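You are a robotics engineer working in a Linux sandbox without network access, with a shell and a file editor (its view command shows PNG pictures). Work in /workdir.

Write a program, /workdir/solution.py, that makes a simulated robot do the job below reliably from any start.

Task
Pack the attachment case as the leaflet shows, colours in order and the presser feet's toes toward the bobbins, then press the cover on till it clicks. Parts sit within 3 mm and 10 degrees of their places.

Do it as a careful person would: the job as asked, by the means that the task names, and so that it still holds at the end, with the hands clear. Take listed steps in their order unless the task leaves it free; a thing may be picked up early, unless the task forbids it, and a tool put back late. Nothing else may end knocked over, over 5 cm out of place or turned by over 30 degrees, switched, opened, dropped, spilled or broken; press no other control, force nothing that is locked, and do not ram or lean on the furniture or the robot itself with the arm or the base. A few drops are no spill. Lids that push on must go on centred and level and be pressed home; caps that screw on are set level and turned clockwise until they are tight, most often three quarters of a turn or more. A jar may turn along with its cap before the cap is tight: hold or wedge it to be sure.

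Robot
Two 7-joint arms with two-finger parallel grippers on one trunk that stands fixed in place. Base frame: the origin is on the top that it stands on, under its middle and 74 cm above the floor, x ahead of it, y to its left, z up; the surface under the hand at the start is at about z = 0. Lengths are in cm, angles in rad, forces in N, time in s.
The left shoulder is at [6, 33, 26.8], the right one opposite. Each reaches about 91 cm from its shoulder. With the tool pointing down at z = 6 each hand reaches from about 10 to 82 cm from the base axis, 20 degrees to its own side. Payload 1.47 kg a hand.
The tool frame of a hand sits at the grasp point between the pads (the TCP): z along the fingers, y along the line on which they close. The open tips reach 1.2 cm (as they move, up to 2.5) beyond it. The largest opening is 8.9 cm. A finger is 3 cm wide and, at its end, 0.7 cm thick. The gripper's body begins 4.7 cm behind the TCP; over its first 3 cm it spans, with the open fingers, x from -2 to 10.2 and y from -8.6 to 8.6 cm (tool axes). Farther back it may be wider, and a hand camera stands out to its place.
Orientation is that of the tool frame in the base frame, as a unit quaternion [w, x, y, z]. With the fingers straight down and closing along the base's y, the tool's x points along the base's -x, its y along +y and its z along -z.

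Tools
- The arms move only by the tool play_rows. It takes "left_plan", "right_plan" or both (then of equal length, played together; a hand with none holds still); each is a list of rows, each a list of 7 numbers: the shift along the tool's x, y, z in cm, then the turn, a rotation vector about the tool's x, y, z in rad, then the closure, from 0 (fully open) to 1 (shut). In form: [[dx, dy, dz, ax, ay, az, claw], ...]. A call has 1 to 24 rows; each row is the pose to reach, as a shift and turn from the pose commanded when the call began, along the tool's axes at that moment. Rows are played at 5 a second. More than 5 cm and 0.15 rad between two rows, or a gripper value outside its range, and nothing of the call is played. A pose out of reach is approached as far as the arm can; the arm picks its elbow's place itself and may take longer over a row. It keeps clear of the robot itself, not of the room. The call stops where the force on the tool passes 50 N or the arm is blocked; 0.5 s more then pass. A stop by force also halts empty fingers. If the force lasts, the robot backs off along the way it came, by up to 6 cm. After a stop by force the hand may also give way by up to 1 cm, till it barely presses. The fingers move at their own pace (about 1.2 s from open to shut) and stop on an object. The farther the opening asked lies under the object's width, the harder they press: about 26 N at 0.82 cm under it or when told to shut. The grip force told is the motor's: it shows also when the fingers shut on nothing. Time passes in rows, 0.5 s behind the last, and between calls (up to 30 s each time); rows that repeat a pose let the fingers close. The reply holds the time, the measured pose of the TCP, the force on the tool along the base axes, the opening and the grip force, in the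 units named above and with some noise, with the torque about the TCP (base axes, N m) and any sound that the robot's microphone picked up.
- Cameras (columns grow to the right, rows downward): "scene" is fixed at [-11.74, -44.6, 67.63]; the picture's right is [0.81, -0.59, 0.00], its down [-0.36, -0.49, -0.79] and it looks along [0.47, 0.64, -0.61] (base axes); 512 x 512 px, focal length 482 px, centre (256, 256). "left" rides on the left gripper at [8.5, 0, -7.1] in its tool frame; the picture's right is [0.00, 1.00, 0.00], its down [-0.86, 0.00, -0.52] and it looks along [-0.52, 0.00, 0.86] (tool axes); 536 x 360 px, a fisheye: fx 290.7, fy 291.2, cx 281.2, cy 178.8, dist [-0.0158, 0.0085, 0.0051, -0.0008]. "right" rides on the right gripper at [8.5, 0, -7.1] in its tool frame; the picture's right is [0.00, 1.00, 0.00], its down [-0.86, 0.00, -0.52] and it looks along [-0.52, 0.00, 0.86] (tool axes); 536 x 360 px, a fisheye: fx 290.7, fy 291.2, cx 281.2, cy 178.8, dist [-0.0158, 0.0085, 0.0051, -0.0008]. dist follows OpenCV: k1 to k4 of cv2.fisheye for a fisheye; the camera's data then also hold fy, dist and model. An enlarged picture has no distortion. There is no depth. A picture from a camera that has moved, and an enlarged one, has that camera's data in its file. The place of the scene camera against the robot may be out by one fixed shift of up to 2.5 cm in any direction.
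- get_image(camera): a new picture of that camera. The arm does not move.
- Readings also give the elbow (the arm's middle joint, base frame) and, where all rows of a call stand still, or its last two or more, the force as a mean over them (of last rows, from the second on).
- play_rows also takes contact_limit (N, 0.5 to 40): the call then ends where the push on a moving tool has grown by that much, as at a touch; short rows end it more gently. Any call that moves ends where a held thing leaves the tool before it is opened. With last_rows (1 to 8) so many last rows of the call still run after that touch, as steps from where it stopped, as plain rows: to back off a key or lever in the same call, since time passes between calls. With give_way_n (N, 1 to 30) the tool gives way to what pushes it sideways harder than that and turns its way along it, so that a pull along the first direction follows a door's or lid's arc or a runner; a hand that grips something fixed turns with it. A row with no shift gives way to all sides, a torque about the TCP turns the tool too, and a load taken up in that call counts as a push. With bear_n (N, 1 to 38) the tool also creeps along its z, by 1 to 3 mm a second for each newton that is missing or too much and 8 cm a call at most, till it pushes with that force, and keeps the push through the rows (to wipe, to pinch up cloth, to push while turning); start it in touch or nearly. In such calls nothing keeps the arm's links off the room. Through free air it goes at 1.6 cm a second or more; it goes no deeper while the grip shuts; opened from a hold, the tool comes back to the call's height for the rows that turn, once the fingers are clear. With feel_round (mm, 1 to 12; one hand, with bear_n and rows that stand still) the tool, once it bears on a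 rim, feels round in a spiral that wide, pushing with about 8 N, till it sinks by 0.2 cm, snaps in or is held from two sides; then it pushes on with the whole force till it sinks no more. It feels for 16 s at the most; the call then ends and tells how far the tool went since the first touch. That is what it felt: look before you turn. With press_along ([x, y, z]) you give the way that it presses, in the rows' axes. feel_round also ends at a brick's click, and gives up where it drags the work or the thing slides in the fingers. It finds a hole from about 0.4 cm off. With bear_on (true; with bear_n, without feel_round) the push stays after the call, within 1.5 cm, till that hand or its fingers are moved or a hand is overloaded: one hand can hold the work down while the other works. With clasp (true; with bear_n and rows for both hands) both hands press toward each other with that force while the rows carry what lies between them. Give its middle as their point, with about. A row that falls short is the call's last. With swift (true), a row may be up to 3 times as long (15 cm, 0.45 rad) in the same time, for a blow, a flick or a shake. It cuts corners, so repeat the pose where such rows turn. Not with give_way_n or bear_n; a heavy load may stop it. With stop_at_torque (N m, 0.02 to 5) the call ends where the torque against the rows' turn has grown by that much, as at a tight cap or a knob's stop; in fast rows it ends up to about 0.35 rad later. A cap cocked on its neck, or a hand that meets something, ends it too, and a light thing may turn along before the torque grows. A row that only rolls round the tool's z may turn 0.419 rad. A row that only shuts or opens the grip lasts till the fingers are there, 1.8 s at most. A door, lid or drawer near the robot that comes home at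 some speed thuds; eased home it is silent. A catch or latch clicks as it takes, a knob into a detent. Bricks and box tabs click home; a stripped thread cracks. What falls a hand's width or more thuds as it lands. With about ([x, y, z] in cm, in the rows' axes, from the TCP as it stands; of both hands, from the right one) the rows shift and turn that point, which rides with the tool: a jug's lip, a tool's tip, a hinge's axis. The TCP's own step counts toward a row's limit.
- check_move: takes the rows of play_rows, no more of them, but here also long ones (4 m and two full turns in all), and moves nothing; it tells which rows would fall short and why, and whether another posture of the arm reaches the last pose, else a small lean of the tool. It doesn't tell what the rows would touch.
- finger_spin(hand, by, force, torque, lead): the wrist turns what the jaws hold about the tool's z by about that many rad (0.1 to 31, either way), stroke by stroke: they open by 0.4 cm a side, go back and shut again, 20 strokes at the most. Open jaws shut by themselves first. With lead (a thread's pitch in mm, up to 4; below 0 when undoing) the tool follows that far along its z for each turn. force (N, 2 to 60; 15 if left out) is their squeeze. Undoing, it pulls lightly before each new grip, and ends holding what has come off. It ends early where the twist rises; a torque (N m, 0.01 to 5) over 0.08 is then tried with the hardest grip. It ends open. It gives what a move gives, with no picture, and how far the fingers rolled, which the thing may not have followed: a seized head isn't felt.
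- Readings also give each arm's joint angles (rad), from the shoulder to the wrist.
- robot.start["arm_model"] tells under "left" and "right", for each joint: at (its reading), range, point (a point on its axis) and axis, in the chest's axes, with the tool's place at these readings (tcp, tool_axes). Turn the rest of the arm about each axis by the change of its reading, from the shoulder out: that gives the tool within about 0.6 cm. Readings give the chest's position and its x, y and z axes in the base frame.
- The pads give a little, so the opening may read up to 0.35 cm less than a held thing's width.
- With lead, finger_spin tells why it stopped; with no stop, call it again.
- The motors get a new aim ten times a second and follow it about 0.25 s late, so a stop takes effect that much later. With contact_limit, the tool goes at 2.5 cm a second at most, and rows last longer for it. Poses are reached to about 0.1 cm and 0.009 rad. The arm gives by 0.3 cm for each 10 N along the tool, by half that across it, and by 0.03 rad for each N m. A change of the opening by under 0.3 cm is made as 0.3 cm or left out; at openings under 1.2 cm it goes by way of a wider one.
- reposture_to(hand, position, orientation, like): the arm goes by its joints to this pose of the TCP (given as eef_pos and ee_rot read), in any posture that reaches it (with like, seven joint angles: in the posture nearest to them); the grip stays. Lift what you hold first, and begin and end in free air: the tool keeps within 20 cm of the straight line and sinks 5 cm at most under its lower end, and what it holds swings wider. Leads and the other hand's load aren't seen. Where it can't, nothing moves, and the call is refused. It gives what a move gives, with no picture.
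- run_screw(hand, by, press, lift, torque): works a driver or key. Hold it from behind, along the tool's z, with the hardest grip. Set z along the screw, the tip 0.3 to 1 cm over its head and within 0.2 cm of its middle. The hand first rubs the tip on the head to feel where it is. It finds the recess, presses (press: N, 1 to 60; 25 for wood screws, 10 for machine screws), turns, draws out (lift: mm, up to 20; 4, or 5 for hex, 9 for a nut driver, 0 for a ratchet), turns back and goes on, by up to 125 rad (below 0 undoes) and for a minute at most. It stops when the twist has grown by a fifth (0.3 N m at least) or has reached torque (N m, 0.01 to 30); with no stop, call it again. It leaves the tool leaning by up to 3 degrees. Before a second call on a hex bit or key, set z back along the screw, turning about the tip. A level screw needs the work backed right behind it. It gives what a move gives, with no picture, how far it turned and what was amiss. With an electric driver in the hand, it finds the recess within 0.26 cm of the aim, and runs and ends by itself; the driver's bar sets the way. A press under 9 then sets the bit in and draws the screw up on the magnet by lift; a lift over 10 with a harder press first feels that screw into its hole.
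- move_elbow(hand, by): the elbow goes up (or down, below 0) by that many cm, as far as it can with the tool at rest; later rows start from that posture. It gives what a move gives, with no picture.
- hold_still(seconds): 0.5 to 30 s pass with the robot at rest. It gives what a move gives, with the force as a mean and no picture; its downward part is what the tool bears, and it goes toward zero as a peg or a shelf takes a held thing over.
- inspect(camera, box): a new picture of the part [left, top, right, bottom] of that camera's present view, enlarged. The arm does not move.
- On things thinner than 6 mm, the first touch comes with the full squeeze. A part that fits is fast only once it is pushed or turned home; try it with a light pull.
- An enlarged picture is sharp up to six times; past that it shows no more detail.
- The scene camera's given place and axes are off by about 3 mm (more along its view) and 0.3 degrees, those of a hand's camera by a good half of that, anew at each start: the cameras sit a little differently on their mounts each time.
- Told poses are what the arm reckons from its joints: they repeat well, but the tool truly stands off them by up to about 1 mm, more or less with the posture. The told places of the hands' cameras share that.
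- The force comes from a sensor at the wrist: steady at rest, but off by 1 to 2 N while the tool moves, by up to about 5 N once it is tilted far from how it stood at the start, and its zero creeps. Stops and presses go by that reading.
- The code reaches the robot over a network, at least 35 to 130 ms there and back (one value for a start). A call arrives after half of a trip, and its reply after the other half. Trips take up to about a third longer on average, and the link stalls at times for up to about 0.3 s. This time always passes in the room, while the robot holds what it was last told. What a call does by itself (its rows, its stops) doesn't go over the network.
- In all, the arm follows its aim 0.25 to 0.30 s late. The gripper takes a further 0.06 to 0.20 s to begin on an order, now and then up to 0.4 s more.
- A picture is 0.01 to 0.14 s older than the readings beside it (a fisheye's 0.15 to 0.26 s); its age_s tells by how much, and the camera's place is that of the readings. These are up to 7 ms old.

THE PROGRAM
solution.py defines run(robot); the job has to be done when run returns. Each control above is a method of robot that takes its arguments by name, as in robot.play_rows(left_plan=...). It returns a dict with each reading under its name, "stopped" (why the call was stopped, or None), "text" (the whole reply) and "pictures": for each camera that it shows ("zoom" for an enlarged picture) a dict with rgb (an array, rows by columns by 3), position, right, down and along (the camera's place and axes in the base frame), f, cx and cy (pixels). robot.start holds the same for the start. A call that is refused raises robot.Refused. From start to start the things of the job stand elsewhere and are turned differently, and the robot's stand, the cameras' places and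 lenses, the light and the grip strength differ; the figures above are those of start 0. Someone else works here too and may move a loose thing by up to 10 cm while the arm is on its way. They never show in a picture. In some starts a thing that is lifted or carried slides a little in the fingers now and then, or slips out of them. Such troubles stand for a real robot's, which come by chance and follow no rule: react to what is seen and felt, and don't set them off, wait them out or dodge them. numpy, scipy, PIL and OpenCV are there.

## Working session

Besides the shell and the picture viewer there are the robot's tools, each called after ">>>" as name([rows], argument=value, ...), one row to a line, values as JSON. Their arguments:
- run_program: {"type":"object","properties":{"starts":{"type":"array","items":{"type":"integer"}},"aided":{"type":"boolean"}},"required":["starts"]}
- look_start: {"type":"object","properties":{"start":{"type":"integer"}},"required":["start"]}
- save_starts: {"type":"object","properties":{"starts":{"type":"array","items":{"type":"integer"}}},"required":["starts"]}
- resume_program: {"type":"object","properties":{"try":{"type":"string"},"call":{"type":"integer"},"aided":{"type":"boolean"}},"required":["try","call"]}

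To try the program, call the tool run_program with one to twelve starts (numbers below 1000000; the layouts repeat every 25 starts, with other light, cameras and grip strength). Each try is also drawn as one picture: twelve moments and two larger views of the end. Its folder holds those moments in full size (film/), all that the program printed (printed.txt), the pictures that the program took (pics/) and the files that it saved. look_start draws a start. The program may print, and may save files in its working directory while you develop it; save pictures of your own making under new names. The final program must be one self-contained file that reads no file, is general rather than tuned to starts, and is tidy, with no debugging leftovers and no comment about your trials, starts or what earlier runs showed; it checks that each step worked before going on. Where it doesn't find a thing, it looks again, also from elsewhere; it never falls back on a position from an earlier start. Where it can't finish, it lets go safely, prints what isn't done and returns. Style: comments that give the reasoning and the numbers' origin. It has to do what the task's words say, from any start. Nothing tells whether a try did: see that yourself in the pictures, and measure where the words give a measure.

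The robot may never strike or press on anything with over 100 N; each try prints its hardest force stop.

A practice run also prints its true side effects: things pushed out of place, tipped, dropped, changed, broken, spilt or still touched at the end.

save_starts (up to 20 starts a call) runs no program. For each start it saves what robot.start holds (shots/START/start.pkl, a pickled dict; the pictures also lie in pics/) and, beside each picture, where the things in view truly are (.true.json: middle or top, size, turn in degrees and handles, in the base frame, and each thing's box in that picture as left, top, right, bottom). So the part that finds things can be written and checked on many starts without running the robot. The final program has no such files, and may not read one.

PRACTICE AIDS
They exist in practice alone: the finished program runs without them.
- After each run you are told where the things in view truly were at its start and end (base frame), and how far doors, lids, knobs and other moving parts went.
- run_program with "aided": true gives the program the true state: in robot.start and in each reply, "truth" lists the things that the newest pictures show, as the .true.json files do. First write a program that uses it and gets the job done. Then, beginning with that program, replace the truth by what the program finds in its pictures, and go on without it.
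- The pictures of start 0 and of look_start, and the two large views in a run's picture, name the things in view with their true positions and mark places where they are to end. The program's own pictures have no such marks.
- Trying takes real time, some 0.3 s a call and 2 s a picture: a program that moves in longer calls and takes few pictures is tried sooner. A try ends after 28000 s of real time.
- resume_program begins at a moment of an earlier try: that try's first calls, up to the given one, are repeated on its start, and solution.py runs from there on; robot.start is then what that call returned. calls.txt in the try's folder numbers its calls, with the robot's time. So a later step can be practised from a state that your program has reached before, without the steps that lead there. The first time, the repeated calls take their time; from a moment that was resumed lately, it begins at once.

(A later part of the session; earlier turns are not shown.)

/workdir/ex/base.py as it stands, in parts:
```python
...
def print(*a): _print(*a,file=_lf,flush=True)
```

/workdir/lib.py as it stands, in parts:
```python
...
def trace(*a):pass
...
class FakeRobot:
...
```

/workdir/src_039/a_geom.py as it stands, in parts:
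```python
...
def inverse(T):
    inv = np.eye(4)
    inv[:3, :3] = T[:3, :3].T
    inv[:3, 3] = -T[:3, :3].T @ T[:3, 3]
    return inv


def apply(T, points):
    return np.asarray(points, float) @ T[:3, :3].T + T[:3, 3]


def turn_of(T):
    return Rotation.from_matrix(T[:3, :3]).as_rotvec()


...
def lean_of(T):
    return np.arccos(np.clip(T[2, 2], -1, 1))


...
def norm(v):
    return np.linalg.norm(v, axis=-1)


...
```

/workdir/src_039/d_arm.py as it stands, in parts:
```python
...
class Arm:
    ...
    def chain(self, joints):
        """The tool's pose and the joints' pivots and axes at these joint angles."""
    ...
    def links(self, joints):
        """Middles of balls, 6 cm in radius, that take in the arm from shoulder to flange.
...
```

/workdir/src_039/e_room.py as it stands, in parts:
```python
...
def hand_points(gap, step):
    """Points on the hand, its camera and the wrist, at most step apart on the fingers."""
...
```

```bash
cd /workdir && cat src/f_find.py
```

```text
# ----------------------------------------------------------------------------
# Finding things in a picture
# ----------------------------------------------------------------------------

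def tints(rgb):
    """Greenness, blueness and brightness as logarithms, so that shade changes only the last."""
    r, g, b = np.moveaxis(np.log(np.asarray(rgb, np.float32) + 3), -1, 0)
    return np.stack([g - (r + b) / 2, b - r, (r + g + b) / 3], -1)


def blurred(image, cm):
    return cv2.GaussianBlur(image.astype(np.float32), (0, 0), cm / CELL)


def peaks(points, strength, least):
    """The points of a map's peaks that are 2.5 cm apart or more, the strongest first."""
    top = (strength == cv2.dilate(strength, disc(2.5))) & (strength > least)
    return list(points[top][np.argsort(-strength[top])])


def silhouette(shape, T, view, grow=0.0):
    """The pixels that a posed shape covers, grown by so many cm."""
    mask = np.zeros(view.image.shape[:2], np.uint8)
    for corners in shape.corners():
        cv2.fillConvexPoly(mask, cv2.convexHull(np.rint(view.pixels(apply(T, corners))).astype(np.int32)), 1)
    if grow:
        return cv2.distanceTransform(1 - mask, cv2.DIST_L2, 3) <= grow * view.scale_at(T[:3, 3])
    return mask > 0


class Chart:
    """A picture laid out on the grid, as if all it shows were at height z."""

    def __init__(self, view, z=0.0):
        self.view, self.points = view, cell_points(z)
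        self.uv, ray = view.pixels(self.points).astype(np.float32), self.points - view.eye
        # Beyond 63 degrees from the vertical, things hide each other and smear out.
        self.seen = view.inside(self.uv, 3) & (norm(ray[..., :2]) < -2 * ray[..., 2])
        self.seen[self.seen] = view.sees(self.points[self.seen])
        self.tint = tints(self.laid_out(view.smooth))
        # The table is the greenest of the large surfaces: 0.06 greener than wall and paper, whatever the
        # colour cast. What is dark is too grainy to tell, and only green parts pass 0.18.
        soft = blurred(self.tint, 0.6)
        lit = np.vstack([soft[self.seen & (soft[..., 2] > 3.5) & (soft[..., 0] < 0.18)], (0.1, 0, 4.5)])
        self.green = np.median(lit[lit[:, 0] > np.percentile(lit[:, 0], 95) - 0.03], 0)
        self.table = self.seen & (norm((soft - self.green) / (0.04, 0.09, 0.7)) < 1)

    def laid_out(self, image):
        return cv2.remap(image.astype(np.float32), self.uv, None, cv2.INTER_LINEAR)

    @cached_property
    def oddness(self):
        """How unlike the bare table round it each cell is (1 is clearly so), and how much of that there is."""
        bare = opened(self.table, 1.0)
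        for _ in range(2):
            weight = blurred(bare, 2.0)
            around = blurred(self.tint * bare[..., None], 2.0) / (weight[..., None] + 1e-6)
            # These spreads are some three times the grain's and the soft shadows'.
            odd = norm((self.tint - around) / (0.05, 0.08, 0.17))
            bare &= odd < 1
        return odd, weight

    def empty_at(self, point):
        near = norm(self.points[..., :2] - point[:2]) < 1.2
        return (self.table & (self.oddness[0] < 0.7))[near].all()

    def specks(self, known):
        """Where something of a part's size lies on the table, other than the known (shape, pose) pairs."""
        odd, weight = self.oddness
        foreign = ((odd > 1) | (weight < 0.02) | ~self.seen).astype(np.uint8)
        foreign = cv2.morphologyEx(foreign, cv2.MORPH_CLOSE, disc(0.5))
        # What holds a disc of 6 cm is too large for a part.
        explained = cv2.dilate(opened(foreign, 3.0).astype(np.uint8), disc(0.5)) > 0
        for shape, T in known:
            explained |= self.laid_out(silhouette(shape, T, self.view, 0.6)) > 0.5
        strength = blurred(np.clip(odd - 0.6, 0, 1.5) * ~explained * self.seen, 0.7)
        return [point for point in peaks(self.points, strength, 0.3) if weight[cell_of(point)] > 0.15]

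    def main_table(self):
        """The points of the largest stretch of bare table."""
        _, labels = cv2.connectedComponents(opened(self.table, 2.0).astype(np.uint8))
        sizes = np.bincount(labels[labels > 0], minlength=2)
        return self.points[labels == sizes[1:].argmax() + 1]


def match(evidence, weights, size, yaws):
    """Score and pose at which a pattern of weights(x, y) suits a map best; a full match scores 1."""
    n = round(size / CELL)
    x, y = np.mgrid[-n:n + 1, -n:n + 1] * CELL
    found = []
    for yaw in yaws:
        c, s = np.cos(yaw), np.sin(yaw)
        pattern = weights(c * x + s * y, c * y - s * x).astype(np.float32)
        pattern /= abs(pattern).sum()
        score = cv2.filter2D(evidence.astype(np.float32), -1, pattern, borderType=cv2.BORDER_CONSTANT)
        i, j = np.unravel_index(score.argmax(), CELLS)
        found.append((score[i, j], upright(*CORNER + np.array([i, j]) * CELL, 0, yaw)))
    return max(found, key=first)


def within(x, y, width, length):
    return (abs(x) < width / 2) & (abs(y) < length / 2)


def spot_case(view, parts):
    """Score and rough pose of the case: dark foam on lighter table, broken by its pockets."""
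    def weights(x, y):
        local = np.dstack([x, y, np.full_like(x, 1.8)])
        pockets = np.any([p.shape.distance(apply(inverse(p.seat), local)) < 0 for p in parts if not p.on_peg], 0)
        return 2.0 * within(x, y, 21, 14.6) - within(x, y, 24, 17.6) - 2.0 * pockets

    chart = Chart(view, FOAM_TOP)
    dark = np.clip((chart.green[2] - 0.35 - chart.tint[..., 2]) / 0.2, -1, 1) * chart.seen
    return match(dark, weights, 15, np.arange(72) * PI / 36)


def spot_cover(view):
    """Score and rough pose of the cover: a bar 0.6 bluer than the table, amid a shell 0.1 bluer."""
    def weights(x, y):
        return 6.0 * within(x, y, 7, 1.6) - (within(x, y, 12, 9) & ~within(x, y, 9, 4))

    chart = Chart(view, 6.5)
    _, blue, bright = np.moveaxis(blurred(chart.tint - chart.green, 0.3), -1, 0)
    evidence = 1.0 * (blue > 0.3) - ((abs(blue - 0.11) < 0.07) & (bright > -0.4))
    return match(evidence * chart.seen, weights, 8, np.arange(24) * PI / 24)


def spot_leaflet(charts, where):
    """Score and pose of the leaflet, from the line on which its face meets the table."""
    def weights(x, y):
        return (1.0 * within(x, y - 1.25, 42, 2) - within(x, y + 1.25, 42, 2)
                - 4.0 * within(abs(x) - 23, y - 1.25, 3, 2))

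    paper = [c.seen & ~c.table & (c.tint[..., 2] > c.green[2] - 0.25) for c in charts]
    evidence = sum(1.0 * p - c.table for p, c in zip(paper, charts)) / np.maximum(sum(c.seen for c in charts), 1)
    score, T = match(evidence * where, weights, 26, np.arange(144) * PI / 72)
    for reach in (1.5, 0.6):
        T = fit(leaflet_shape(), T, [chart.view for chart in charts], (0.5, 0.3, 0.01, 1e-4, 1e-4, 0.01), reach)
    return score, T


def strays(view, case, parts):
    """Where something lies on the case that is neither foam, pocket, peg nor a packed part."""
    def slab(part, z, more):
        kind, _, _, a, b, _, _ = part.shape.solids[0]
        shape = Shape(1)
        shape.solids.append((kind, 0, 0, a + more, b + more, z, z))
        return silhouette(shape, case @ part.seat, view)

    top, peg = Shape(1), Shape(1)
    top.box(0, 0, 19.2, 12.8, FOAM_TOP, FOAM_TOP)
    peg.cone(0, 0, 0.45, 0.45, 0, 1.1)
    foam, depth = silhouette(top, case, view), FOAM_TOP - POCKET_FLOOR
    floors, free = np.zeros_like(foam), np.ones_like(foam)
    for part in parts:
        if part.packed:
            free &= ~silhouette(part.shape, case @ part.seat, view, 0.25)
        if part.on_peg:
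            foam &= ~silhouette(peg, case @ part.seat, view)
        else:
            foam &= ~slab(part, depth, 0.25)
            floors |= slab(part, 0, -0.1) & slab(part, depth, -0.1)
    tint, odd = tints(view.smooth), np.zeros(foam.shape, np.float32)
    # The spreads are three times the grain's, which is coarser on the dark foam.
    for region, spread in ((foam & free, (0.1, 0.2, 0.45)), (floors & free, (0.08, 0.14, 0.5))):
        if region.any():
            odd[region] = np.clip(norm((tint[region] - np.median(tint[region], 0)) / spread) - 0.7, 0, 1)
    chart = Chart(view, FOAM_TOP + 0.6)
    odd = chart.laid_out(cv2.GaussianBlur(odd, (0, 0), 0.6 * view.scale_at(case[:3, 3])))
    return peaks(chart.points, odd * chart.seen, 0.15)


def hued(view, hue):
    """The pixels within 28 degrees of a hue; for None, those of bare metal or black."""
    h, saturation, value = cv2.split(cv2.cvtColor(view.smooth / 255, cv2.COLOR_RGB2HSV))
    # Table and metal stay under 0.2 of saturation, the coloured parts over 0.3; black is too grainy to tell.
    coloured = (saturation > 0.25) & (value > 0.12)
    return ~coloured if hue is None else coloured & (abs((h - hue + 180) % 360 - 180) < 28)


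def merit(part, T, view):
    """How well a picture shows a part at T: the support of its edges, if it has the right colour."""
    covered = silhouette(part.shape, T, view)
    share = hued(view, part.hue)[covered].mean() if covered.any() else 0
    return support(part.shape, T, view) * min(1, share / (0.85 if part.hue is None else 0.15)) ** 2


def lettering_suits(part, T, view):
    """Whether a pack shows letters on its top and on no other long face; its edges don't tell the faces apart."""
    half, along = np.ptp(part.shape.bounds, axis=0) / 2, np.linspace(-1.7, 1.7, 70)[:, None] * EX
    for face in (EZ, -EZ, EY, -EY):
        line = apply(T, part.middle + face * half + along)
        seen = view.sees(line)
        if (T[:3, :3] @ face) @ unit(view.eye - line[35]) > 0.3 and seen.sum() > 30:
            rgb = view.sample(view.pixels(line)[None])[0]
            white = gaussian_filter1d(rgb.min(1) / (rgb.max(1) + 10), 0.7)
            # Along a face's middle the whiteness ripples by 0.08 or more with letters, by about 0.01 without.
            if (abs(white - gaussian_filter1d(white, 6))[seen].mean() > 0.035) != (face[2] > 0):
                return False
    return True


def joint_merit(part, T, views):
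    """The mean merit in several pictures; each may be 0.5 mm off, as the told poses are."""
    def in_view(view):
        own = fit(part.shape, T, [view], [0.04] * 3 + [1e-3] * 3, 0.06)
        return merit(part, own, view) * (0.6 if part.lettered and not lettering_suits(part, own, view) else 1)

    return np.mean([in_view(view) for view in views])


def locate(part, view, rough, span):
    """Merit and pose of a part that rests as at rough, but up to span away and, if it stands, turned any way."""
    def spun(T, yaws):
        return [turned(T, apply(T, part.middle), yaw * EZ) for yaw in yaws]

    stands = lean_of(rough) < 0.06
    coarse = np.arange(0, max(part.alike, 0.1) - 0.01, PI / 12) if stands else [0]
    fine = np.linspace(-0.15, 0.15, 7) if part.alike or not stands else [0]
    spread, found = (0.1, 0.1, 0.02, 0.002, 0.002, max(fine) + 0.002), []
    for _, T in scan(part.shape, spun(rough, coarse), view, span, 0.14)[:3]:
        # Long edges outweigh the ends, so the coarse scan may be three of its steps off along a part.
        T = scan(part.shape, spun(T, fine), view, 0.45, 0.05)[0][1]
        T = fit(part.shape, T, [view], spread, 0.06, pose(apply(T, part.middle)))
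        found.append((merit(part, T, view), T))
    return max(found, key=first)


@lru_cache(maxsize=None)
def stances(part, propped):
    """The ways a part can lie on a level top: on the faces of its hull or, propped on something, any way up."""
    hull = ConvexHull(part.shape.hull)
    a, b, c = np.moveaxis(hull.points[hull.simplices], 1, 0)
    downs = hull.equations[np.argsort(-norm(np.cross(b - a, c - a))), :3]
    if propped:
        # Steps of the golden angle spread 60 directions evenly over the sphere.
        z, angle = np.linspace(-0.98, 0.98, 60), 2.4 * np.arange(60)
        downs = np.vstack([downs, np.c_[np.sqrt(1 - z * z) * np.cos(angle), np.sqrt(1 - z * z) * np.sin(angle), z]])
    if part.round:
        downs = np.c_[norm(downs[:, :2]), 0 * downs[:, 0], -abs(downs[:, 2]) if part.on_peg else downs[:, 2]]
    elif part.alike == PI:
        downs = downs * np.where(downs[:, :1] + 0.3 * downs[:, 1:2] < 0, (-1, -1, 1), 1)
    kept = []
    for down in downs:
        if all(down @ other < np.cos(0.25) for other in kept):
            kept.append(down)
    turns = [unit(np.cross(down, -EZ) + 1e-9 * EY) * np.arccos(np.clip(-down[2], -1, 1)) for down in kept]
    poses = [pose(turn=turn) @ pose(-part.middle) for turn in turns]
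    return [shifted(T, -part.shape.lowest(T) * EZ) for T in poses]


def tumbled(part, views, near, floor, hints=(), propped=False):
    """Merit and pose of a part that lies as hinted, or any way up within 1.5 cm of near on a floor about that high."""
    starts, found, skin = list(hints), [], part.shape.skin(0.4)
    poses = [[upright(*near[:2], floor, yaw) @ stance for yaw in np.arange(24) * PI / 12]
             for stance in stances(part, propped)]
    for view in views:
        guesses = sum((scan(part.shape, turns, view, 1.5, 0.16)[:2] for turns in poses), [])
        for _, T in sorted(guesses, key=first, reverse=True)[:12]:
            sight = unit(apply(T, part.middle) - view.eye)
            # One picture leaves the distance open, and with it the floor's height; a second one tells it.
            for other in (other for other in views if other is not view):
                T = scan(part.shape, [T], other, 1.8, 0.1, [sight])[0][1]
            starts.append(T)
    spread = (0.15, 0.15, 0.15 if len(views) > 1 else 0.05, 0.12, 0.12, 0.15)
    for T in starts:
        for reach in (0.2, 0.08):
            T = fit(part.shape, T, views, spread, reach, pose(apply(T, part.middle)))
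        # It can't be in the table or in another thing; of the case's foam, the pockets take 0.35 cm away.
        points = apply(T, skin)
        if min([points[:, 2].min()] + [distances(body, points).min() for body in views[0].screens[1:]]) > -0.6:
            found.append((np.mean([support(part.shape, T, view) for view in views]), T))
    best = sorted(found, key=first, reverse=True)[:12]
    return max(((joint_merit(part, T, views), T) for _, T in best), key=first, default=(0.0, pose(near)))


def fallen_cover(cover, views, near):
    """Support and pose of a cover that lies on other things, up to 6 cm from near and 5 cm above the table.

    Its handle is found first, since a tilt hardly changes its look; the far rim then tells the tilt.
    """
    def in_all(T):
        return np.mean([support(cover.shape, T, view) for view in views])

    handle, found = handle_shape(), []
    poses = [upright(*near[:2], z, yaw) for z in (0.5, 2.5, 4.5) for yaw in np.arange(32) * PI / 32]
    for view, other in (views, views[::-1]):
        for _, T in scan(handle, poses, view, 6, 0.2)[:5]:
            T = scan(handle, [T], other, 3, 0.12, [unit(apply(T, cover.pinch) - view.eye)])[0][1]
            T = fit(handle, T, views, (0.3, 0.3, 0.3, 0.05, 0.15, 0.1), 0.4, T @ pose(cover.pinch))
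            tilts = [T @ pose(cover.pinch, (a, b, 0)) @ pose(-cover.pinch)
                     for a in np.linspace(-0.4, 0.4, 11) for b in (-0.12, -0.06, 0, 0.06, 0.12)]
            for _, T in scan(cover.shape, tilts, view, 0.4, 0.2)[:2]:
                T = fit(cover.shape, T, views, (0.2, 0.2, 0.2, 0.05, 0.05, 0.05), 0.4, T @ pose(cover.pinch))
                found.append((in_all(T), T))
    return max(found, key=first)


def refine(shape, rough, view, turn, level=False):
    """Support and pose of a large flat thing within 1.2 cm and turn (rad) of rough; level keeps height and tilt."""
    poses = [rough @ pose(turn=angle * EZ) for angle in np.linspace(-turn, turn, 2 * round(turn / 0.03) + 1)]
    spread = (0.5, 0.5, 0.01, 0.0005, 0.0005, 0.03) if level else (0.5, 0.5, 0.4, 0.01, 0.01, 0.03)
    starts = [rough] + [T for _, T in scan(shape, poses, view, 1.2, 0.15)[:2]]
    fits = [fit(shape, T, [view], spread, 0.25) for T in starts]
    return max(((support(shape, T, view), T) for T in fits), key=first)
```

```bash
cd /workdir && ls runs/039_start704 && awk '{print}' runs/039_start704/log.txt | grep -n -E "" | sed -n '1,400p' | grep -n -E "DROP|MISHAP|STOP|REFUSED|option|carry" | cut -c1-260 | tail -60
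```

```text
calls.txt
film
film.png
log.txt
pics
printed.txt
solution.py
trace.txt
z.pkl
53:53:  81.3 option right red bobbin cost 2.2 w 2.10 1.4 lean 0.00 put 0.00 twists -0.28 0.34 goal [26.5 26.   1.6] 28
56:56:  93.4 carry 24 top 4.6
62:62: 109.7 option right yellow bobbin cost 2.7 w 2.10 1.4 lean 0.00 put 0.00 twists -1.39 0.35 goal [26.4 22.4  1.5] 16
65:65: 121.8 MISHAP yellow bobbin the jaws did not close on it as they should
71:71: 134.9 option right yellow bobbin cost 0.9 w 2.10 1.4 lean 0.00 put 0.00 twists -0.18 0.35 goal [26.4 22.4  1.5] 10
74:74: 144.7 carry 15 top 4.5
80:80: 158.4 option right green bobbin cost 0.2 w 2.10 1.4 lean 0.00 put 0.00 twists 0.59 0.38 goal [26.5 18.8  1.5] 14
83:83: 167.3 carry 12 top 4.5
89:89: 180.1 option right blue bobbin cost 1.1 w 2.10 1.4 lean 0.00 put 0.00 twists -1.01 0.40 goal [26.4 15.3  1.6] 16
92:92: 189.2 carry 16 top 4.6
98:98: 202.6 option right zip foot cost 13.0 w 1.00 0.7 lean 0.00 put 0.00 twists 2.34 0.41 goal [30.8 26.2  1.2] 14
102:102: 212.6 carry 15 top 4.2
109:109: 225.1 option right gliding foot cost 12.9 w 1.00 0.7 lean 0.00 put 0.00 twists 1.64 0.44 goal [30.8 22.6  1.2] 11
112:112: 233.4 carry 12 top 4.2
113:113: 236.1 right STOP stopped in row 11 (right hand): the held thing left the tool; the commanded pose is now the measured one HEARD None at [33.73 22.44  7.16] gap 0.24 F [ 0.7  0.2 -0.1]
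114:114: 236.1 DROP gliding foot [32.961 23.075  4.916] 0.24
115:115: 237.7 MISHAP gliding foot it slipped out of the fingers
127:127: 271.8 option right gliding foot cost 13.1 w 1.60 1.4 lean 0.45 put 0.95 twists -0.95 2.04 goal [29.6 -1.2  1.4] 6
132:132: 279.1 carry 28 top 3.4
133:133: 285.5 right STOP stopped (right hand): the force on the tool passed its limit at 80 N (the readings are from after the stop); the commanded pose is now the measured one HEARD None at [32.06 13.39  4.51] gap 1.6 F [ 1.1 -0.7  1. ]
134:134: 285.5 REFUSED reposture [32.06 13.39  4.51]
136:136: 288.9 right STOP stopped in row 10 (right hand): the arm was blocked (forearm on something outside); the commanded pose is now the measured one HEARD None at [31.52  1.01  5.86] gap 1.6 F [ 0.2 -0.5  0. ]
137:137: 288.9 MISHAP gliding foot the move was stopped: stopped in row 10 (right hand): the arm was blocked (forearm on something outside); the commanded pose is now the measured one
200:200: 332.8 option right gliding foot cost 4.8 w 1.60 1.4 lean 0.50 put 0.95 twists -0.99 -1.04 goal [ 53.8 -29.7   0.6] None
212:212: 332.8 option right gliding foot cost 6.8 w 1.60 1.4 lean 0.50 put 0.95 twists -0.99 -1.04 goal [ 48.3 -29.2   0.6] None
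214:214: 332.8 option right gliding foot cost 9.3 w 1.60 1.4 lean 0.00 put 0.95 twists -1.01 2.03 goal [29.3 -1.2  1.1] 7
218:218: 341.0 carry 33 top 2.9
238:238: 413.9 option left gliding foot cost 3.6 w 1.00 1.4 lean 0.00 put 0.00 twists -0.80 1.98 goal [30.8 22.6  1.2] 10
241:241: 422.2 carry 29 top 4.2
248:248: 439.6 option left hemming foot cost 0.5 w 1.00 1.4 lean 0.00 put 0.00 twists 1.44 2.11 goal [30.8 19.   1.2] 16
251:251: 449.1 carry 15 top 4.3
257:257: 461.7 option left bobbin case cost 1.1 w 2.30 1.4 lean 0.00 put 0.00 twists 2.08 2.39 goal [26.7 11.1  1.2] 10
261:261: 470.7 carry 9 top 4.2
267:267: 481.9 option left bobbin case cost 1.1 w 2.30 1.4 lean 0.00 put 0.00 twists -0.05 0.73 goal [30.7 11.1  1.2] 21
270:270: 492.7 carry 10 top 4.2
276:276: 503.8 option left orange needle pack cost 4.8 w 4.80 1.4 lean 0.00 put 0.00 twists -0.77 0.27 goal [35.4 24.9  1.2] 15
279:279: 513.3 carry 22 top 5.0
291:291: 536.3 option left purple needle pack cost 3.2 w 2.20 1.4 lean 0.00 put 0.00 twists 0.41 -1.11 goal [35.5 18.7  1.2] 22
294:294: 548.1 carry 21 top 4.2
300:300: 562.4 option left oil bottle cost 0.4 w 2.60 1.4 lean 0.00 put 0.00 twists -1.49 -1.98 goal [35.  11.5  1.2] 15
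303:303: 571.3 carry 13 top 4.2
309:309: 584.4 option left seam guide cost 5.0 w 2.60 1.4 lean 0.50 put -0.50 twists -1.29 -2.00 goal [ 41.  -11.5   0. ] 15
312:312: 593.7 carry 12 top 2.5
315:315: 605.2 option left seam guide cost 1.4 w 1.20 1.4 lean 0.00 put 0.00 twists -0.43 0.64 goal [30.8 15.1  1.1] 16
318:318: 614.9 carry 18 top 5.3
339:339: 629.1 option left cover cost 0.8 w 1.60 1.4 lean 0.00 put 0.00 twists 0.21 -1.04 goal [31.  18.5  1. ] 12
343:343: 641.9 carry 22 top 7.2
347:347: 656.3 left STOP stopped in row 10 (left hand): the force on the tool changed by as much as was asked; the commanded pose now lies on the row's line, as far along as the tool got HEARD snap at [30.94 18.48  8.63] gap 1.6 F [-0.4  0.6 -0.2]
```

```bash
cd /workdir && sed -n '125,140p' runs/039_start704/log.txt | cut -c1-300; awk '$1>=270 && $1<=292' runs/039_start704/trace.txt | cut -c1-260; grep -n -E "^ *[0-9]+" runs/039_start704/calls.txt | awk 'NR>0' | grep -E " 2(7[0-9]|8[0-9]|9[0-2])\.[0-9]" | cut -c1-300; cat src/z_debug.py
```

```text
 262.8 rollout failed ('ik', 21, 23, array([ 0.63,  1.1 , -0.3 ,  1.33, -2.19, -1.51,  0.5 ]))
 271.8 elbow right 0.61 0.00 [ 1.285  0.841 -0.428] [1.019 0.798 0.   ] [ 0.043 -0.037  0.002]
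 271.8 option right gliding foot cost 13.1 w 1.60 1.4 lean 0.45 put 0.95 twists -0.95 2.04 goal [29.6 -1.2  1.4] 6
 273.9 pick fit 61 0.90 [-0.081  0.032 -0.011] 0.0
 279.1 gripped 1.6 [ 0.012 -0.054 -0.007] [0.9 0.5 0.4]
 279.1 rollout failed ('ik', 23, 23, array([ 0.47,  1.16,  0.07,  1.18, -2.57, -1.53,  0.58]))
 279.1 rollout failed ('ik', 22, 24, array([ 0.72,  1.05, -0.36,  1.45, -2.12, -1.49,  0.46]))
 279.1 carry 28 top 3.4
 285.5 right STOP stopped (right hand): the force on the tool passed its limit at 80 N (the readings are from after the stop); the commanded pose is now the measured one HEARD None at [32.06 13.39  4.51] gap 1.6 F [ 1.1 -0.7  1. ]
 285.5 REFUSED reposture [32.06 13.39  4.51]
 286.4 elbow right 1.03 0.04 [ 1.105  0.644 -0.499] [0.576 0.635 0.098] [-0.021  0.042 -0.014]
 288.9 right STOP stopped in row 10 (right hand): the arm was blocked (forearm on something outside); the commanded pose is now the measured one HEARD None at [31.52  1.01  5.86] gap 1.6 F [ 0.2 -0.5  0. ]
 288.9 MISHAP gliding foot the move was stopped: stopped in row 10 (right hand): the arm was blocked (forearm on something outside); the commanded pose is now the measured one
 288.9 rollout failed ('ik', 1, 2, array([ 0.55,  1.03, -0.07,  1.31, -2.43, -1.51,  0.57]))
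 288.9 rollout failed ('ik', 1, 3, array([ 0.55,  1.03, -0.07,  1.31, -2.43, -1.51,  0.57]))
 288.9 rollout failed ('ik', 3, 3, array([ 0.55,  1.11, -0.06,  1.28, -2.48, -1.54,  0.49]))
270.8 right 1.143 0.806 -0.195 1.194 0.063 1.098 0.974
271.8 right 1.019 0.798 0.0 1.194 -0.094 1.098 1.052
273.9 right 1.29 0.684 -0.183 1.637 -0.469 0.665 1.438
275.0 right 1.281 0.707 -0.185 1.625 -0.469 0.651 1.436
277.3 right 1.258 0.794 -0.188 1.58 -0.469 0.604 1.436
279.1 right 1.258 0.794 -0.188 1.58 -0.469 0.604 1.436
283.9 right 1.105 0.644 -0.499 2.119 -1.545 -0.925 0.677
285.5 right 0.574 0.635 0.099 2.149 -1.454 -0.576 0.529
286.4 right 0.576 0.635 0.098 2.149 -1.452 -0.576 0.529
288.9 right 0.567 1.051 -0.054 1.375 -2.414 -1.428 0.541
197:197 270.8 s reposture_to
198:198 271.8 s reposture_to
199:199 271.9 s check_move
200:200 273.9 s play_rows
201:201 273.9 s inspect
202:202 275.0 s play_rows
203:203 277.3 s play_rows
204:204 279.1 s play_rows
205:205 283.9 s play_rows
206:206 285.5 s reposture_to
207:207 286.4 s move_elbow
208:208 288.9 s play_rows


import pickle as _pk
_LF = open("log.txt", "w"); _PF = open("z.pkl", "wb"); _ST = {"tag": "", "n": 0, "arms": []}
np.set_printoptions(suppress=True, linewidth=200, precision=3)
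def log(*a):
    print("%6.1f" % max([x.time for x in _ST["arms"]] + [0]), *a, file=_LF, flush=True)
def tag(t): _ST["tag"] = t
def keep(arm, view):
    p = {k: v for k, v in view.data.items() if k != "rgb"}
    p.update(png=cv2.imencode(".png", view.data["rgb"])[1], tag=_ST["tag"], T=arm.T, mount=arm.mount, gap=arm.gap, arm=arm.name, q=arm.joints, n=_ST["n"], time=arm.time)
    view.n = _ST["n"]; _ST["n"] += 1
    _pk.dump(p, _PF); _PF.flush()
_TF = open("trace.txt", "w")
def trace(arm): print(arm.time, arm.name, *arm.joints, file=_TF, flush=True)
```

```bash
cd /workdir && cat t_trace.py; cat sim.py | head -150; cat lib.py; cat dev.py
```

```text
from lib import *
import sys,re
for d in sorted(glob.glob('runs/0*_*')):
    if d[5:8] not in sys.argv[1:] or not os.path.exists(d+'/trace.txt'): continue
    R=FakeRobot(int(d.split('start')[1])%25); arms={k:Arm(R,k) for k in('left','right')}
    L=open(d+'/log.txt').read()
    m=re.search(r'survey \d+ \[(.*?)\] \[(.*?)\]',L) or list(re.finditer(r'walls \w+ \[(.*?)\] \[(.*?)\]',L))[-1]
    low,high=(np.array([float(x) for x in g.split()]) for g in m.groups())
    m=list(re.finditer(r'leaflet \S+ \[(.*?)\] (\S+)',L))[-1]; LT=upright(*map(float,m.group(1).split()),0,np.radians(float(m.group(2)))); LB=leaflet_body()
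    out=[]
    for l in open(d+'/trace.txt'):
        w=l.split(); B=arms[w[1]].links(np.array(w[2:],float))
        out.append((np.minimum(B[:,:2]-low,high-B[:,:2]).min(),LB.distance(apply(inverse(LT),B)).min(),float(w[0]),w[1]))
    b=min(out); c=min(out,key=lambda o:o[1])
    print(d[5:],high,'wall %.1f at %.0f %s'%(b[0],*b[2:]),'| leaflet %.1f at %.0f %s'%(c[1],*c[2:]))
"""Kinematic stand-in for the robot, with true poses for perception: checks the planner on all layouts."""
from lib import *
import lib, sys, time, traceback
LOG=[]
def _log(*a): LOG.append(' '.join(str(x) for x in a))
lib.log=_log; lib.keep=lambda *a:None
class Ref(Exception): pass
class Dummy: n=0; screens=[]
class Sim:
    Refused=Ref
    def __init__(s,n,rng,slip,at=None,moves=0):
        s.start=load(n if at is None else 21 if at[1]<0 else 9 if at[0]<30 else 0); s.rng=rng; s.slip=slip; s.t=0; s.hits=[]; s.drops=0
        tr=truth(n%25); s.parts=job_parts(); s.cover=job_cover(); s.case=job_case(s.parts)
        P=lambda t: upright(*t['centre'][:2],0,np.radians(t['yaw']))
        by=lambda k:[t for t in tr if t['name'].endswith(k)]
        s.case.T=P(by('attachment case')[0]) if by('attachment case') else upright(26,{6:8.5,12:13.5}[n%25],0,-PI/2)
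        c=s.case.T[:3,3]
        s.cover.T=P(by('cover')[0]) if by('cover') else upright(c[0]-8,c[1]+31,0,-1.5)
        pools={k:[t for t in by(k) if norm(np.array(t['centre'])-c)<70] for k in('plastic bobbin','bobbin case','pack','zip foot','gliding foot','hemming foot','oil bottle','seam guide')}
        for p in s.parts:
            k='plastic bobbin' if p.on_peg else 'pack' if p.lettered else p.name
            p.T=P(pools[k].pop(0)) if pools[k] else None
        for p in s.parts:
            while p.T is None:
                T=upright(c[0]+rng.uniform(-5,10),c[1]+rng.uniform(-45,-20),0,rng.uniform(-3,3))
                if all(q.T is None or norm((q.T-T)[:3,3])>6 for q in s.parts): p.T=T
        lf=by('case leaflet'); s.leaf=P(lf[0])@pose((0,-9.75,0)) if lf else upright(c[0]+16,c[1],0,-PI/2)
        s.things=[s.case,s.cover,*s.parts]; s.stand=stand_shape(); s.leafb=leaflet_body(); s.moves=moves
        if at is not None:
            d=np.r_[np.array(at)-c[:2],0]; c=c+d; s.leaf=shifted(s.leaf,d)
            for t in s.things: t.T=shifted(t.T,d)
        s.low,s.high=np.array([-np.inf,c[1]-98]),c[:2]+(37.5,64.5)
        s.arms={k:Arm(s,k) for k in('left','right')}; s.held=None
        for a in s.arms.values(): a.limits=np.array(s.start['arm_model'][a.name]['range']).T+np.array([[-1],[1]])*OFF_STOPS*0.9; a.T=a.chain(a.joints)[0]
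        s.stand=stand_shape(); s.leafb=leaflet_body(); s.maxj3=0
    def free(s,p,gap):
        pts=apply(p.T,p.body.skin(0.5))
        return pts[:,0].min()>-5 and all(b.distance(apply(inverse(T),pts)).min()>gap for b,T in [(q.body,q.T) for q in s.things if q is not p]+[(s.leafb,s.leaf),(s.stand,np.eye(4))])
    def push(s,p):
        T=p.T
        for k in range(100):
            a=s.rng.uniform(-PI,PI); p.T=shifted(turned(T,T[:3,3],s.rng.uniform(-0.4,0.4)*EZ),s.rng.uniform(6,10)*np.array([np.cos(a),np.sin(a),0]))
            if s.free(p,0.5): _log('SIMMOVE',p.name,p.place); return
        p.T=T
    def reply(s,stopped=None,heard=None):
        r=dict(stopped=stopped,heard=heard,time=s.t,text='every row is in reach')
        for k,a in s.arms.items():
            q=Rotation.from_matrix(a.T[:3,:3]).as_quat()
            r.update({k+'_eef_pos':a.T[:3,3],k+'_ee_rot':q[[3,0,1,2]],k+'_joint angles':a.joints,k+'_finger_gap':a.gap,k+'_contact_force':np.zeros(3)})
        return r
    def floor(s,p):
        l=apply(inverse(s.case.T),p.place)
        if not within(l[0],l[1],21,14.6): return 0
        return p.seat[2,3] if norm(l[:2]-p.seat[:2,3])<0.2 and lean_of(p.T)<0.1 else FOAM_TOP
    def settle(s,p,tumble=False):
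        m=p.place
        for k in range(200):
            if tumble and p is not s.cover:
                st=stances(p,False); S=upright(0,0,0,s.rng.uniform(-PI,PI))@st[s.rng.integers(min(len(st),6))]; at=m+s.rng.normal(0,2.5,3)
            else:
                at=m; d=-p.T[2,:3]; lim=0.7 if not p.on_peg else 1.1
                if p.on_peg and d[2]>0: p.T=turned(p.T,m,PI*p.T[:3,0]); d=-p.T[2,:3]
                e=ConvexHull(p.body.hull).equations[:,:3]; best=-EZ if lean_of(p.T)<lim else e[(e@d).argmax()]
                w=p.T[:3,:3]@best; S=turned(p.T,m,unit(np.cross(w,-EZ)+1e-9)*np.arccos(np.clip(-w[2],-1,1)))
                if tumble: at=m+s.rng.normal(0,0.3*k,3)
            p.T=shifted(S,at-apply(S,p.middle)); p.T=shifted(p.T,(s.floor(p)-p.body.lowest(p.T))*EZ)
            pts=apply(p.T,p.body.skin(0.3))
            if not tumble or (p.place[0]>5 and all(b.distance(apply(inverse(T),pts)).min()>-0.02 for b,T in [(q.body,q.T) for q in s.things if q is not p]+[(s.leafb,s.leaf),(s.stand,np.eye(4))])): break
        if tumble: _log('SIMDROP',p.name,p.place,'lean %.2f'%lean_of(p.T),'floor',s.floor(p))
    def play_rows(s,contact_limit=None,**pl):
        (k,rows),=pl.items(); a=s.arms[k[:-5]]; T0=a.T; assert len(rows)<=24; last=np.eye(4)
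        for r in rows:
            st=pose(r[:3],r[3:6]); assert norm((st-last)[:3,3])<=5 and norm(turn_of(inverse(last)@st))<=0.15; last=st
            T=T0@st; q=a.solve(a.joints,T,12); s.t+=0.2
            if q is None: s.hits.append('IK '+a.name); _log('IKFAIL',a.joints,(T-a.T)[:3,3]); return s.reply()
            a.joints=q; a.T=T; s.body(a); want=OPEN*(1-r[6]); s.maxj3=max(s.maxj3,abs(q[2]))
            if s.held and s.held[0] is a:
                _,p,rel=s.held; p.T=T@rel
                if want>a.gap: s.held=None; s.settle(p)
                elif contact_limit and min(p.body.lowest(p.T)-s.floor(p),gripper_shape(a.gap).lowest(T))<=0.02: return s.reply('as was asked','snap' if contact_limit>10 else None)
                elif not contact_limit and p.body.lowest(p.T)>1.9 and s.rng.random()<s.slip/25 and s.drops<4:
                    s.held=None; s.drops+=1; s.settle(p,True); a.gap=want; return s.reply('the held thing left the tool')
            if not(s.held and s.held[0] is a):
                for p in s.things[1:]:
                    if want<a.gap and norm(p.place-T[:3,3])<5:
                        l=apply(inverse(T@pose((0,0,tip_reach(want+0.8))))@p.T,p.body.skin(0.15)); l=l[(abs(l[:,0])<1.5)&(l[:,2]<0)&(abs(l[:,1])<a.gap/2)]
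                        if len(l) and np.ptp(l[:,1])>want: s.held=(a,p,inverse(T)@p.T); want=np.ptp(l[:,1])-0.1; break
                a.gap=want
            pts=apply(T,hand_points(round(a.gap,1),1.0)); mine=s.held[1] if s.held else None
            if pts[:,2].min()<-0.25: s.hits.append('table')
            for name,b,B in [(q.name,q.body,q.T) for q in s.things if q is not mine]+[('leaflet',s.leafb,s.leaf),('stand',s.stand,np.eye(4))]:
                l=apply(inverse(B),pts); lo,hi=b.bounds; l=l[((l>lo)&(l<hi)).all(1)]
                if len(l) and b.distance(l).min()<-0.1: s.hits.append(name); _log('HIT',name)
        return s.reply()
    def check_move(s,**pl): return s.reply()
    def reposture_to(s,hand,position,orientation,like):
        a=s.arms[hand]; q=a.solve(np.array(like),a.T,20,np.arange(7)!=2); s.t+=1.2
        if q is None: raise Ref('no')
        a.joints=q; s.body(a); return s.reply()
    def body(s,a):
        B=a.links(a.joints)
        if min((s.high+1-B[:,:2]).min(),s.leafb.distance(apply(inverse(s.leaf),B)).min())<5.5: s.hits.append('ARM '+a.name)
    def move_elbow(s,hand,by):
        a=s.arms[hand]; q=a.posture(a.T)
        if q is not None: a.joints=q
        return s.reply()
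def patch(sim):
    true=lambda sc,t: sim.things[sc.room.things.index(t)]
    Arm.zoom=lambda *a: Dummy()
    Scout.screened=lambda s,v,*a:v
    def begin(job):
        sc=job.scout
        for a in job.arms: a.read(sim.reply()); a.go(shifted(a.T,(HIGH-a.T[2,3])*EZ),4.5); a.unwind()
        for t in sc.room.things: t.T,t.merit=true(sc,t).T,1.0
        r=sc.room; r.low,r.high,r.leaflet=sim.low,sim.high,[(leaflet_body(),sim.leaf)]; r.bare[:]=True; sc.untouched=False
    Job.begin=begin
    def take_in(sc,arm,zoomed):
        V=View(sim.start['pictures'][arm.name],arm.T@MOUNT,[(gripper_shape(arm.gap),arm.T),(sim.leafb,sim.leaf)])
        for t in sc.missing():
            if V.sees(true(sc,t).place[None])[0]: t.T,t.merit=true(sc,t).T,(0.5 if t in sc.parts else 1)
    Scout.take_in=take_in; Room.mark_clutter=lambda s:None
    def seated(sc,part,T): return norm(apply(T, part.shape.hull) - apply(sc.seat_for(part, T), part.shape.hull)).max() < 0.2
    Scout.seated=seated
    def by_seat(sc,p,v):
        T=true(sc,p).T; return float(sc.off_seat(p,T)<0.8),T
    Scout.by_seat=by_seat
    def study_cover(sc):
        n=len(list(islice(sc.visit(sc.around(sc.cover.last_seen*(1,1,0)+7*EZ,30)),2)))
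        if n<2: sim.hits.append('cviews%d'%n)
        if norm((sim.cover.place-sc.cover.last_seen)[:2])>6: return False
        sc.cover.T,sc.cover.merit=sim.cover.T,1.0; return True
    Scout.study_cover=study_cover
    def study(sc,p):
        n=len(list(islice(sc.visit(sc.around(p.place,21)),2))); _log('study views',n)
        if n<2: sim.hits.append('views%d'%n)
        sc.note(p,true(sc,p).T)
    Scout.study=study
    def see_again(sc,arm,p):
        t=true(sc,p)
        if p.steps<=(2 if p is sc.cover else 1) and t.standing and t.T[2,3]<0.1 and sim.rng.random()<sim.moves: sim.push(t)
        return (p.aligned(t.T,p.T) if p.standing else t.T) if norm(t.place-p.place)<1.5 else None
    Scout.see_again=see_again
    Scout.fit_case=lambda *a,**k:True
    def cal(sc,arm):
        n=0;way=-np.sign(arm.twist(arm.T))
        for tw,ti,d in ((-2.2,0.5,26),(-1.1,0.1,22),(0,0.5,20),(1.1,0.1,28),(2.2,0.4,23)):
            n+=any(sc.room.posture(arm,T) is not None and sc.room.travel(arm,T) for T in (arm.aimed(sc.case.place,way*tw,t,d) for t in (ti,-0.15,0.9)))
        arm.calibrated=True; arm.mount=MOUNT.copy()
        if n<4: sim.hits.append('cal%d'%n)
    Scout.calibrate=cal
import os
os.environ["OMP_NUM_THREADS"]=os.environ["OPENBLAS_NUM_THREADS"]="1"
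import glob
for f in sorted(glob.glob('/workdir/src/[a-y]_*.py')): exec(compile(open(f).read(),f,'exec'))
from dev import load,truth,montage,pickle,json
_a=0.5428
M0=pose((8.5,0,-7.1));M0[:3,:3]=np.array([[0,1,0],[-np.cos(_a),0,-np.sin(_a)],[-np.sin(_a),0,np.cos(_a)]]).T
def mkview(p,fix=np.eye(4)):
    T=pose(p['tp']);T[:3,:3]=p['tR']
    V=View(p,T@M0@fix,[(gripper_shape(p.get('gap',8.9)),T)]);V.tool=T
    return V
def draw(V,items,gain=1.4):
    im=np.clip(V.image*gain,0,255).astype(np.uint8).copy()
    for S,T in items:
        P,uv,n,w=V.edges_of(S,T)
        if not len(P): continue
        sl=np.hypot(1.0,0.015*V.scale_at(T[:3,3]));o,st=V.nearest_edges(uv,n,sl);g=st*np.exp(-(o/sl)**2/2)
        for (u,v),a,b in zip(uv,g,w): cv2.circle(im,(int(u*16+.5),int(v*16+.5)),20 if b>.3 else 10,(255,0,0) if a<.3 else (0,255,255),-1,cv2.LINE_AA,4)
    return im
def pics(run):
    out=[];f=open(f'/workdir/runs/{run}/z.pkl','rb')
    while True:
        try:p=pickle.load(f)
        except EOFError:break
        p['rgb']=cv2.imdecode(p.pop('png'),1);out.append(p)
    return out
def pv(p,mount=None):
    V=View(p,p['T']@(p['mount'] if mount is None else mount),[(gripper_shape(p['gap']),p['T'])]);V.tool=p['T'];return V
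def log(*a):pass
def tag(*a):pass
def trace(*a):pass
np.set_printoptions(suppress=True,linewidth=200,precision=3)
class FakeRobot:
    def __init__(s,n): s.start=load(n)
_ST={'arms':[]}
import pickle,json,numpy as np,cv2
def load(s): return pickle.load(open(f'/workdir/shots/{s}/start.pkl','rb'))
def truth(s):
    T={}
    for c in ['scene','left','right']:
        for t in json.load(open(f'/workdir/shots/{s}/pics/000_{c}.true.json'))['things']:
            T[(t['name'],tuple(t['centre']))]=t
    return list(T.values())
def project(p,X):
    X=np.asarray(X,float)
    d=X-np.asarray(p['position'])
    x=d@np.asarray(p['right']);y=d@np.asarray(p['down']);z=d@np.asarray(p['along'])
    if p.get('model')=='fisheye':
        r=np.hypot(x,y)+1e-12; th=np.arctan2(r,z); k=p['dist']; t2=th*th
        td=th*(1+t2*(k[0]+t2*(k[1]+t2*(k[2]+t2*k[3]))))
        return np.stack([p['cx']+p['f']*td*x/r,p['cy']+p['fy']*td*y/r],-1)
    return np.stack([p['cx']+p['f']*x/z,p['cy']+p.get('fy',p['f'])*y/z],-1)
def sample(p,X):
    uv=project(p,X).astype(np.float32)
    return cv2.remap(p['rgb'],uv[...,0],uv[...,1],cv2.INTER_CUBIC)
def readpic(path):
    p=json.load(open(path.replace('.png','.json')))
    p={k:(np.array(v) if isinstance(v,list) else v) for k,v in p.items()}
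    p['rgb']=cv2.imread(path)[...,::-1].copy()
    return p
def montage(ims,cols,path,size=None):
    if size: ims=[cv2.resize(i,size,interpolation=cv2.INTER_AREA) for i in ims]
    h=max(i.shape[0] for i in ims);w=max(i.shape[1] for i in ims)
    rows=(len(ims)+cols-1)//cols
    m=np.zeros((rows*h,cols*w,3),np.uint8)
    for k,i in enumerate(ims):
        if i.ndim==2: i=np.dstack([i]*3)
        m[k//cols*h:k//cols*h+i.shape[0],k%cols*w:k%cols*w+i.shape[1]]=i
    cv2.imwrite(path,m[...,::-1])
```

```bash
cd /workdir && cat > t_stray.py <<'E'
from lib import *
import sys
rows=[];mins=[]
for d in sorted(glob.glob('runs/0*_*')):
    if d[5:8] not in sys.argv[1:] or not os.path.exists(d+'/trace.txt'): continue
    R=FakeRobot(int(d.split('start')[1])%25); arms={k:Arm(R,k) for k in('left','right')}
    last={}; m=9
    for l in open(d+'/trace.txt'):
        w=l.split(); q=np.array(w[2:],float); a=arms[w[1]]; m=min(m,q[5])
        if w[1] in last:
            p=last[w[1]]; A,B=a.chain(p)[0],a.chain(q)[0]
            if abs(q-p).max()>0.1 and norm((A-B)[:3,3])<0.2 and norm(turn_of(inverse(A)@B))<0.02:
                M=a.chain((p+q)/2)[0]; H=hand_points(2.0,1.0); dz=(apply(M,H)-apply(A,H)); 
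                rows.append((norm((M-A)[:3,3]),(M-A)[2,3],A[2,3],d[5:],float(w[0]),q-p,p[5]))
        last[w[1]]=q
    mins.append((round(m,2),d[5:]))
print(sorted(mins)[:12]); print(len(rows))
for r in sorted(rows,key=lambda r:-r[0])[:22]: print('%.2f dz %.2f z %.1f'%r[:3],*r[3:])
print('low'); 
for r in sorted([r for r in rows if r[2]<10],key=lambda r:r[1])[:12]: print('%.2f dz %.2f z %.1f'%r[:3],*r[3:])
E
python t_stray.py 034 035 036 037 038 039
```

```text
[(np.float64(-1.43), '039_start704'), (np.float64(0.31), '039_start705'), (np.float64(0.36), '039_start707'), (np.float64(0.37), '039_start709'), (np.float64(0.38), '038_start403'), (np.float64(0.38), '038_start428'), (np.float64(0.38), '038_start553'), (np.float64(0.38), '038_start614'), (np.float64(0.38), '039_start702'), (np.float64(0.38), '039_start703'), (np.float64(0.39), '038_start414'), (np.float64(0.39), '038_start531')]
975
26.71 dz -2.12 z 11.2 039_start704 312.4 [ 0.089 -0.483 -0.306  0.344 -3.107  2.175  2.925] -1.173
12.12 dz -11.52 z 36.0 038_start414 7.5 [-0.899 -1.009  1.581  0.06  -0.819 -0.305  0.689] 1.775
8.95 dz -8.75 z 36.0 038_start526 7.1 [-0.859 -0.796  1.359  0.039 -0.663 -0.165  0.559] 1.635
1.23 dz -0.99 z 5.1 039_start704 348.5 [ 0.485 -0.128 -0.436 -0.079  0.567  0.15  -0.425] 0.04
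0.75 dz 0.55 z 36.0 039_start710 55.5 [-0.607  0.072  0.356  0.021  0.276 -0.108 -0.332] 1.616
0.75 dz 0.54 z 36.0 039_start702 54.7 [-0.616  0.065  0.351  0.028  0.265 -0.129 -0.335] 1.674
0.72 dz 0.54 z 36.0 039_start700 58.3 [-0.618  0.07   0.355  0.026  0.265 -0.129 -0.337] 1.672
0.67 dz 0.54 z 36.0 038_start531 5.5 [-0.489  0.168  0.258  0.021  0.227 -0.111 -0.285] 1.698
0.63 dz 0.47 z 35.9 039_start711 54.7 [-0.566  0.061  0.328  0.019  0.246 -0.11  -0.307] 1.655
0.62 dz 0.44 z 36.0 039_start703 974.1 [-0.517  0.061  0.31   0.012  0.334 -0.064 -0.323] 1.312
0.62 dz 0.43 z 36.0 039_start708 46.3 [-0.52   0.063  0.312 -0.002  0.327  0.007 -0.326] 1.314
0.61 dz 0.41 z 35.9 039_start703 1251.4 [-0.501  0.054  0.302  0.012  0.321 -0.057 -0.311] 1.307
0.60 dz 0.39 z 35.9 039_start703 1384.8 [-0.511  0.05   0.297  0.021  0.302 -0.106 -0.307] 1.41
0.60 dz -0.53 z 11.7 038_start526 258.2 [-0.281 -0.089  0.358  0.022 -0.204 -0.131  0.095] 1.0
0.58 dz 0.37 z 36.0 039_start703 1431.9 [-0.508  0.057  0.306  0.014  0.328 -0.062 -0.318] 1.312
0.58 dz 0.37 z 35.9 039_start703 926.4 [-0.504  0.049  0.295  0.021  0.299 -0.105 -0.3  ] 1.407
0.57 dz 0.43 z 35.9 038_start535 66.1 [-0.548  0.054  0.314  0.021  0.239 -0.11  -0.302] 1.653
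0.57 dz 0.36 z 36.0 038_start526 99.3 [ 0.51   0.061 -0.3    0.002 -0.325 -0.007  0.328] 1.319
0.57 dz 0.35 z 36.0 038_start526 64.3 [-0.501  0.049  0.292  0.021  0.296 -0.101 -0.299] 1.405
0.57 dz 0.42 z 36.0 039_start703 1185.3 [ 0.543  0.067 -0.321  0.01  -0.279 -0.048  0.312] 1.491
0.56 dz 0.35 z 36.1 039_start703 1279.5 [ 0.506  0.061 -0.297  0.002 -0.328 -0.007  0.33 ] 1.319
0.56 dz 0.40 z 36.0 038_start403 86.7 [-0.522  0.056  0.312  0.012  0.265 -0.054 -0.298] 1.499
low
1.23 dz -0.99 z 5.1 039_start704 348.5 [ 0.485 -0.128 -0.436 -0.079  0.567  0.15  -0.425] 0.04
0.52 dz -0.46 z 5.2 039_start704 349.8 [ 0.489 -0.028 -0.501 -0.028  0.174  0.115 -0.11 ] 0.19
0.49 dz -0.43 z 7.7 039_start701 478.7 [ 0.218 -0.024 -0.307  0.004  0.255 -0.017 -0.144] 1.014
0.45 dz -0.40 z 7.7 039_start705 548.1 [ 0.24  -0.028 -0.327  0.009  0.26  -0.023 -0.148] 0.997
0.45 dz -0.38 z 5.5 039_start707 755.5 [-0.264 -0.082  0.277 -0.021 -0.138  0.115  0.072] 0.609
0.40 dz -0.38 z 7.1 038_start531 106.6 [ 0.222 -0.021 -0.287 -0.019  0.222  0.066 -0.115] 0.859
0.34 dz -0.31 z 7.5 039_start711 449.8 [ 0.246 -0.064 -0.288  0.009  0.21  -0.04  -0.136] 0.871
0.31 dz -0.28 z 7.9 039_start701 326.0 [ 0.224 -0.019 -0.279  0.     0.206 -0.01  -0.122] 0.937
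0.30 dz -0.27 z 7.8 039_start708 481.6 [ 0.208 -0.017 -0.274  0.002  0.215 -0.012 -0.125] 0.97
0.28 dz -0.25 z 8.0 039_start710 251.9 [ 0.117 -0.012 -0.236  0.     0.214 -0.012 -0.085] 1.215
0.28 dz -0.25 z 7.9 038_start526 377.9 [ 0.217 -0.019 -0.273  0.     0.203 -0.008 -0.121] 0.935
0.28 dz -0.24 z 7.5 038_start553 493.4 [ 0.169 -0.014 -0.226  0.004  0.181 -0.011 -0.101] 0.995
```

```bash
cd /workdir && python - <<'E'
from lib import *
a=Arm(FakeRobot(4),'right')
p=np.array([1.105,0.644,-0.499,2.119,-1.545,-0.925,0.677]);q=np.array([0.574,0.635,0.099,2.149,-1.454,-0.576,0.529])
H=hand_points(1.6,1.0)
for t in np.linspace(0,1,5):
    T=a.chain(p+t*(q-p))[0]; P=apply(T,H); print(T[:3,3],P[P[:,2].argmin()], lean_of(T), a.links(p+t*(q-p))[:,2].min())
E
grep -n "survey" -A16 runs/039_start704/log.txt | head -40 | cut -c1-200
```

```text
[29.332 11.525  6.618] [30.659 12.49   3.722] 2.4076900311541563 17.7424148392152
[29.97  11.856  5.324] [31.324 12.768  2.423] 2.404968278918062 16.420897512649212
[30.586 12.302  4.54 ] [31.971 13.17   1.641] 2.400640291213384 15.594121031604423
[31.244 12.839  4.276] [32.665 13.669  1.383] 2.394994367968446 15.272342805909872
[31.997 13.427  4.525] [33.462 14.224  1.645] 2.3883411052445247 15.454013510620918
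22:  46.5 survey 4 [ -inf -92.5] [69. 83.] 
23-   case 1.00 (array([31.02, 18.46, -0.  ]), -90) 
24-   cover 1.00 (array([30.54, 47.21,  0.  ]), 42) 
25-   red bobbin 0.93 (array([ 33.93, -25.05,  -0.  ]), 0) 
26-   yellow bobbin 0.94 (array([12.72,  4.39, -0.  ]), 0) 
27-   green bobbin 0.96 (array([25.88, -3.17, -0.  ]), 0) 
28-   blue bobbin 0.96 (array([21.14, -9.05, -0.  ]), 0) 
29-   zip foot 0.69 (array([44.43,  2.76, -0.  ]), -3) 
30-   gliding foot 0.77 (array([43.67, 24.89, -0.  ]), -29) 
31-   hemming foot 0.77 (array([41.04, -9.54, -0.01]), -149) 
32-   bobbin case 0.77 (array([13.85,  9.38, -0.01]), 48) 
33-   bobbin case 0.85 (array([38.65, -0.47, -0.  ]), 41) 
34-   orange needle pack 0.86 (array([ 48.77, -12.92,  -0.  ]), -1) 
35-   purple needle pack 0.78 (array([ 40.18, -23.6 ,  -0.01]), 145) 
36-   oil bottle 0.70 (array([ 26.68, -10.73,  -0.  ]), 0) 
37-   seam guide 0.69 (array([56.23, -4.36, -0.01]), 69)
38-  46.5 clutter 5 (array([ 28., -83.,   0.]), array([ 48. , -43.5,  27. ]))
```

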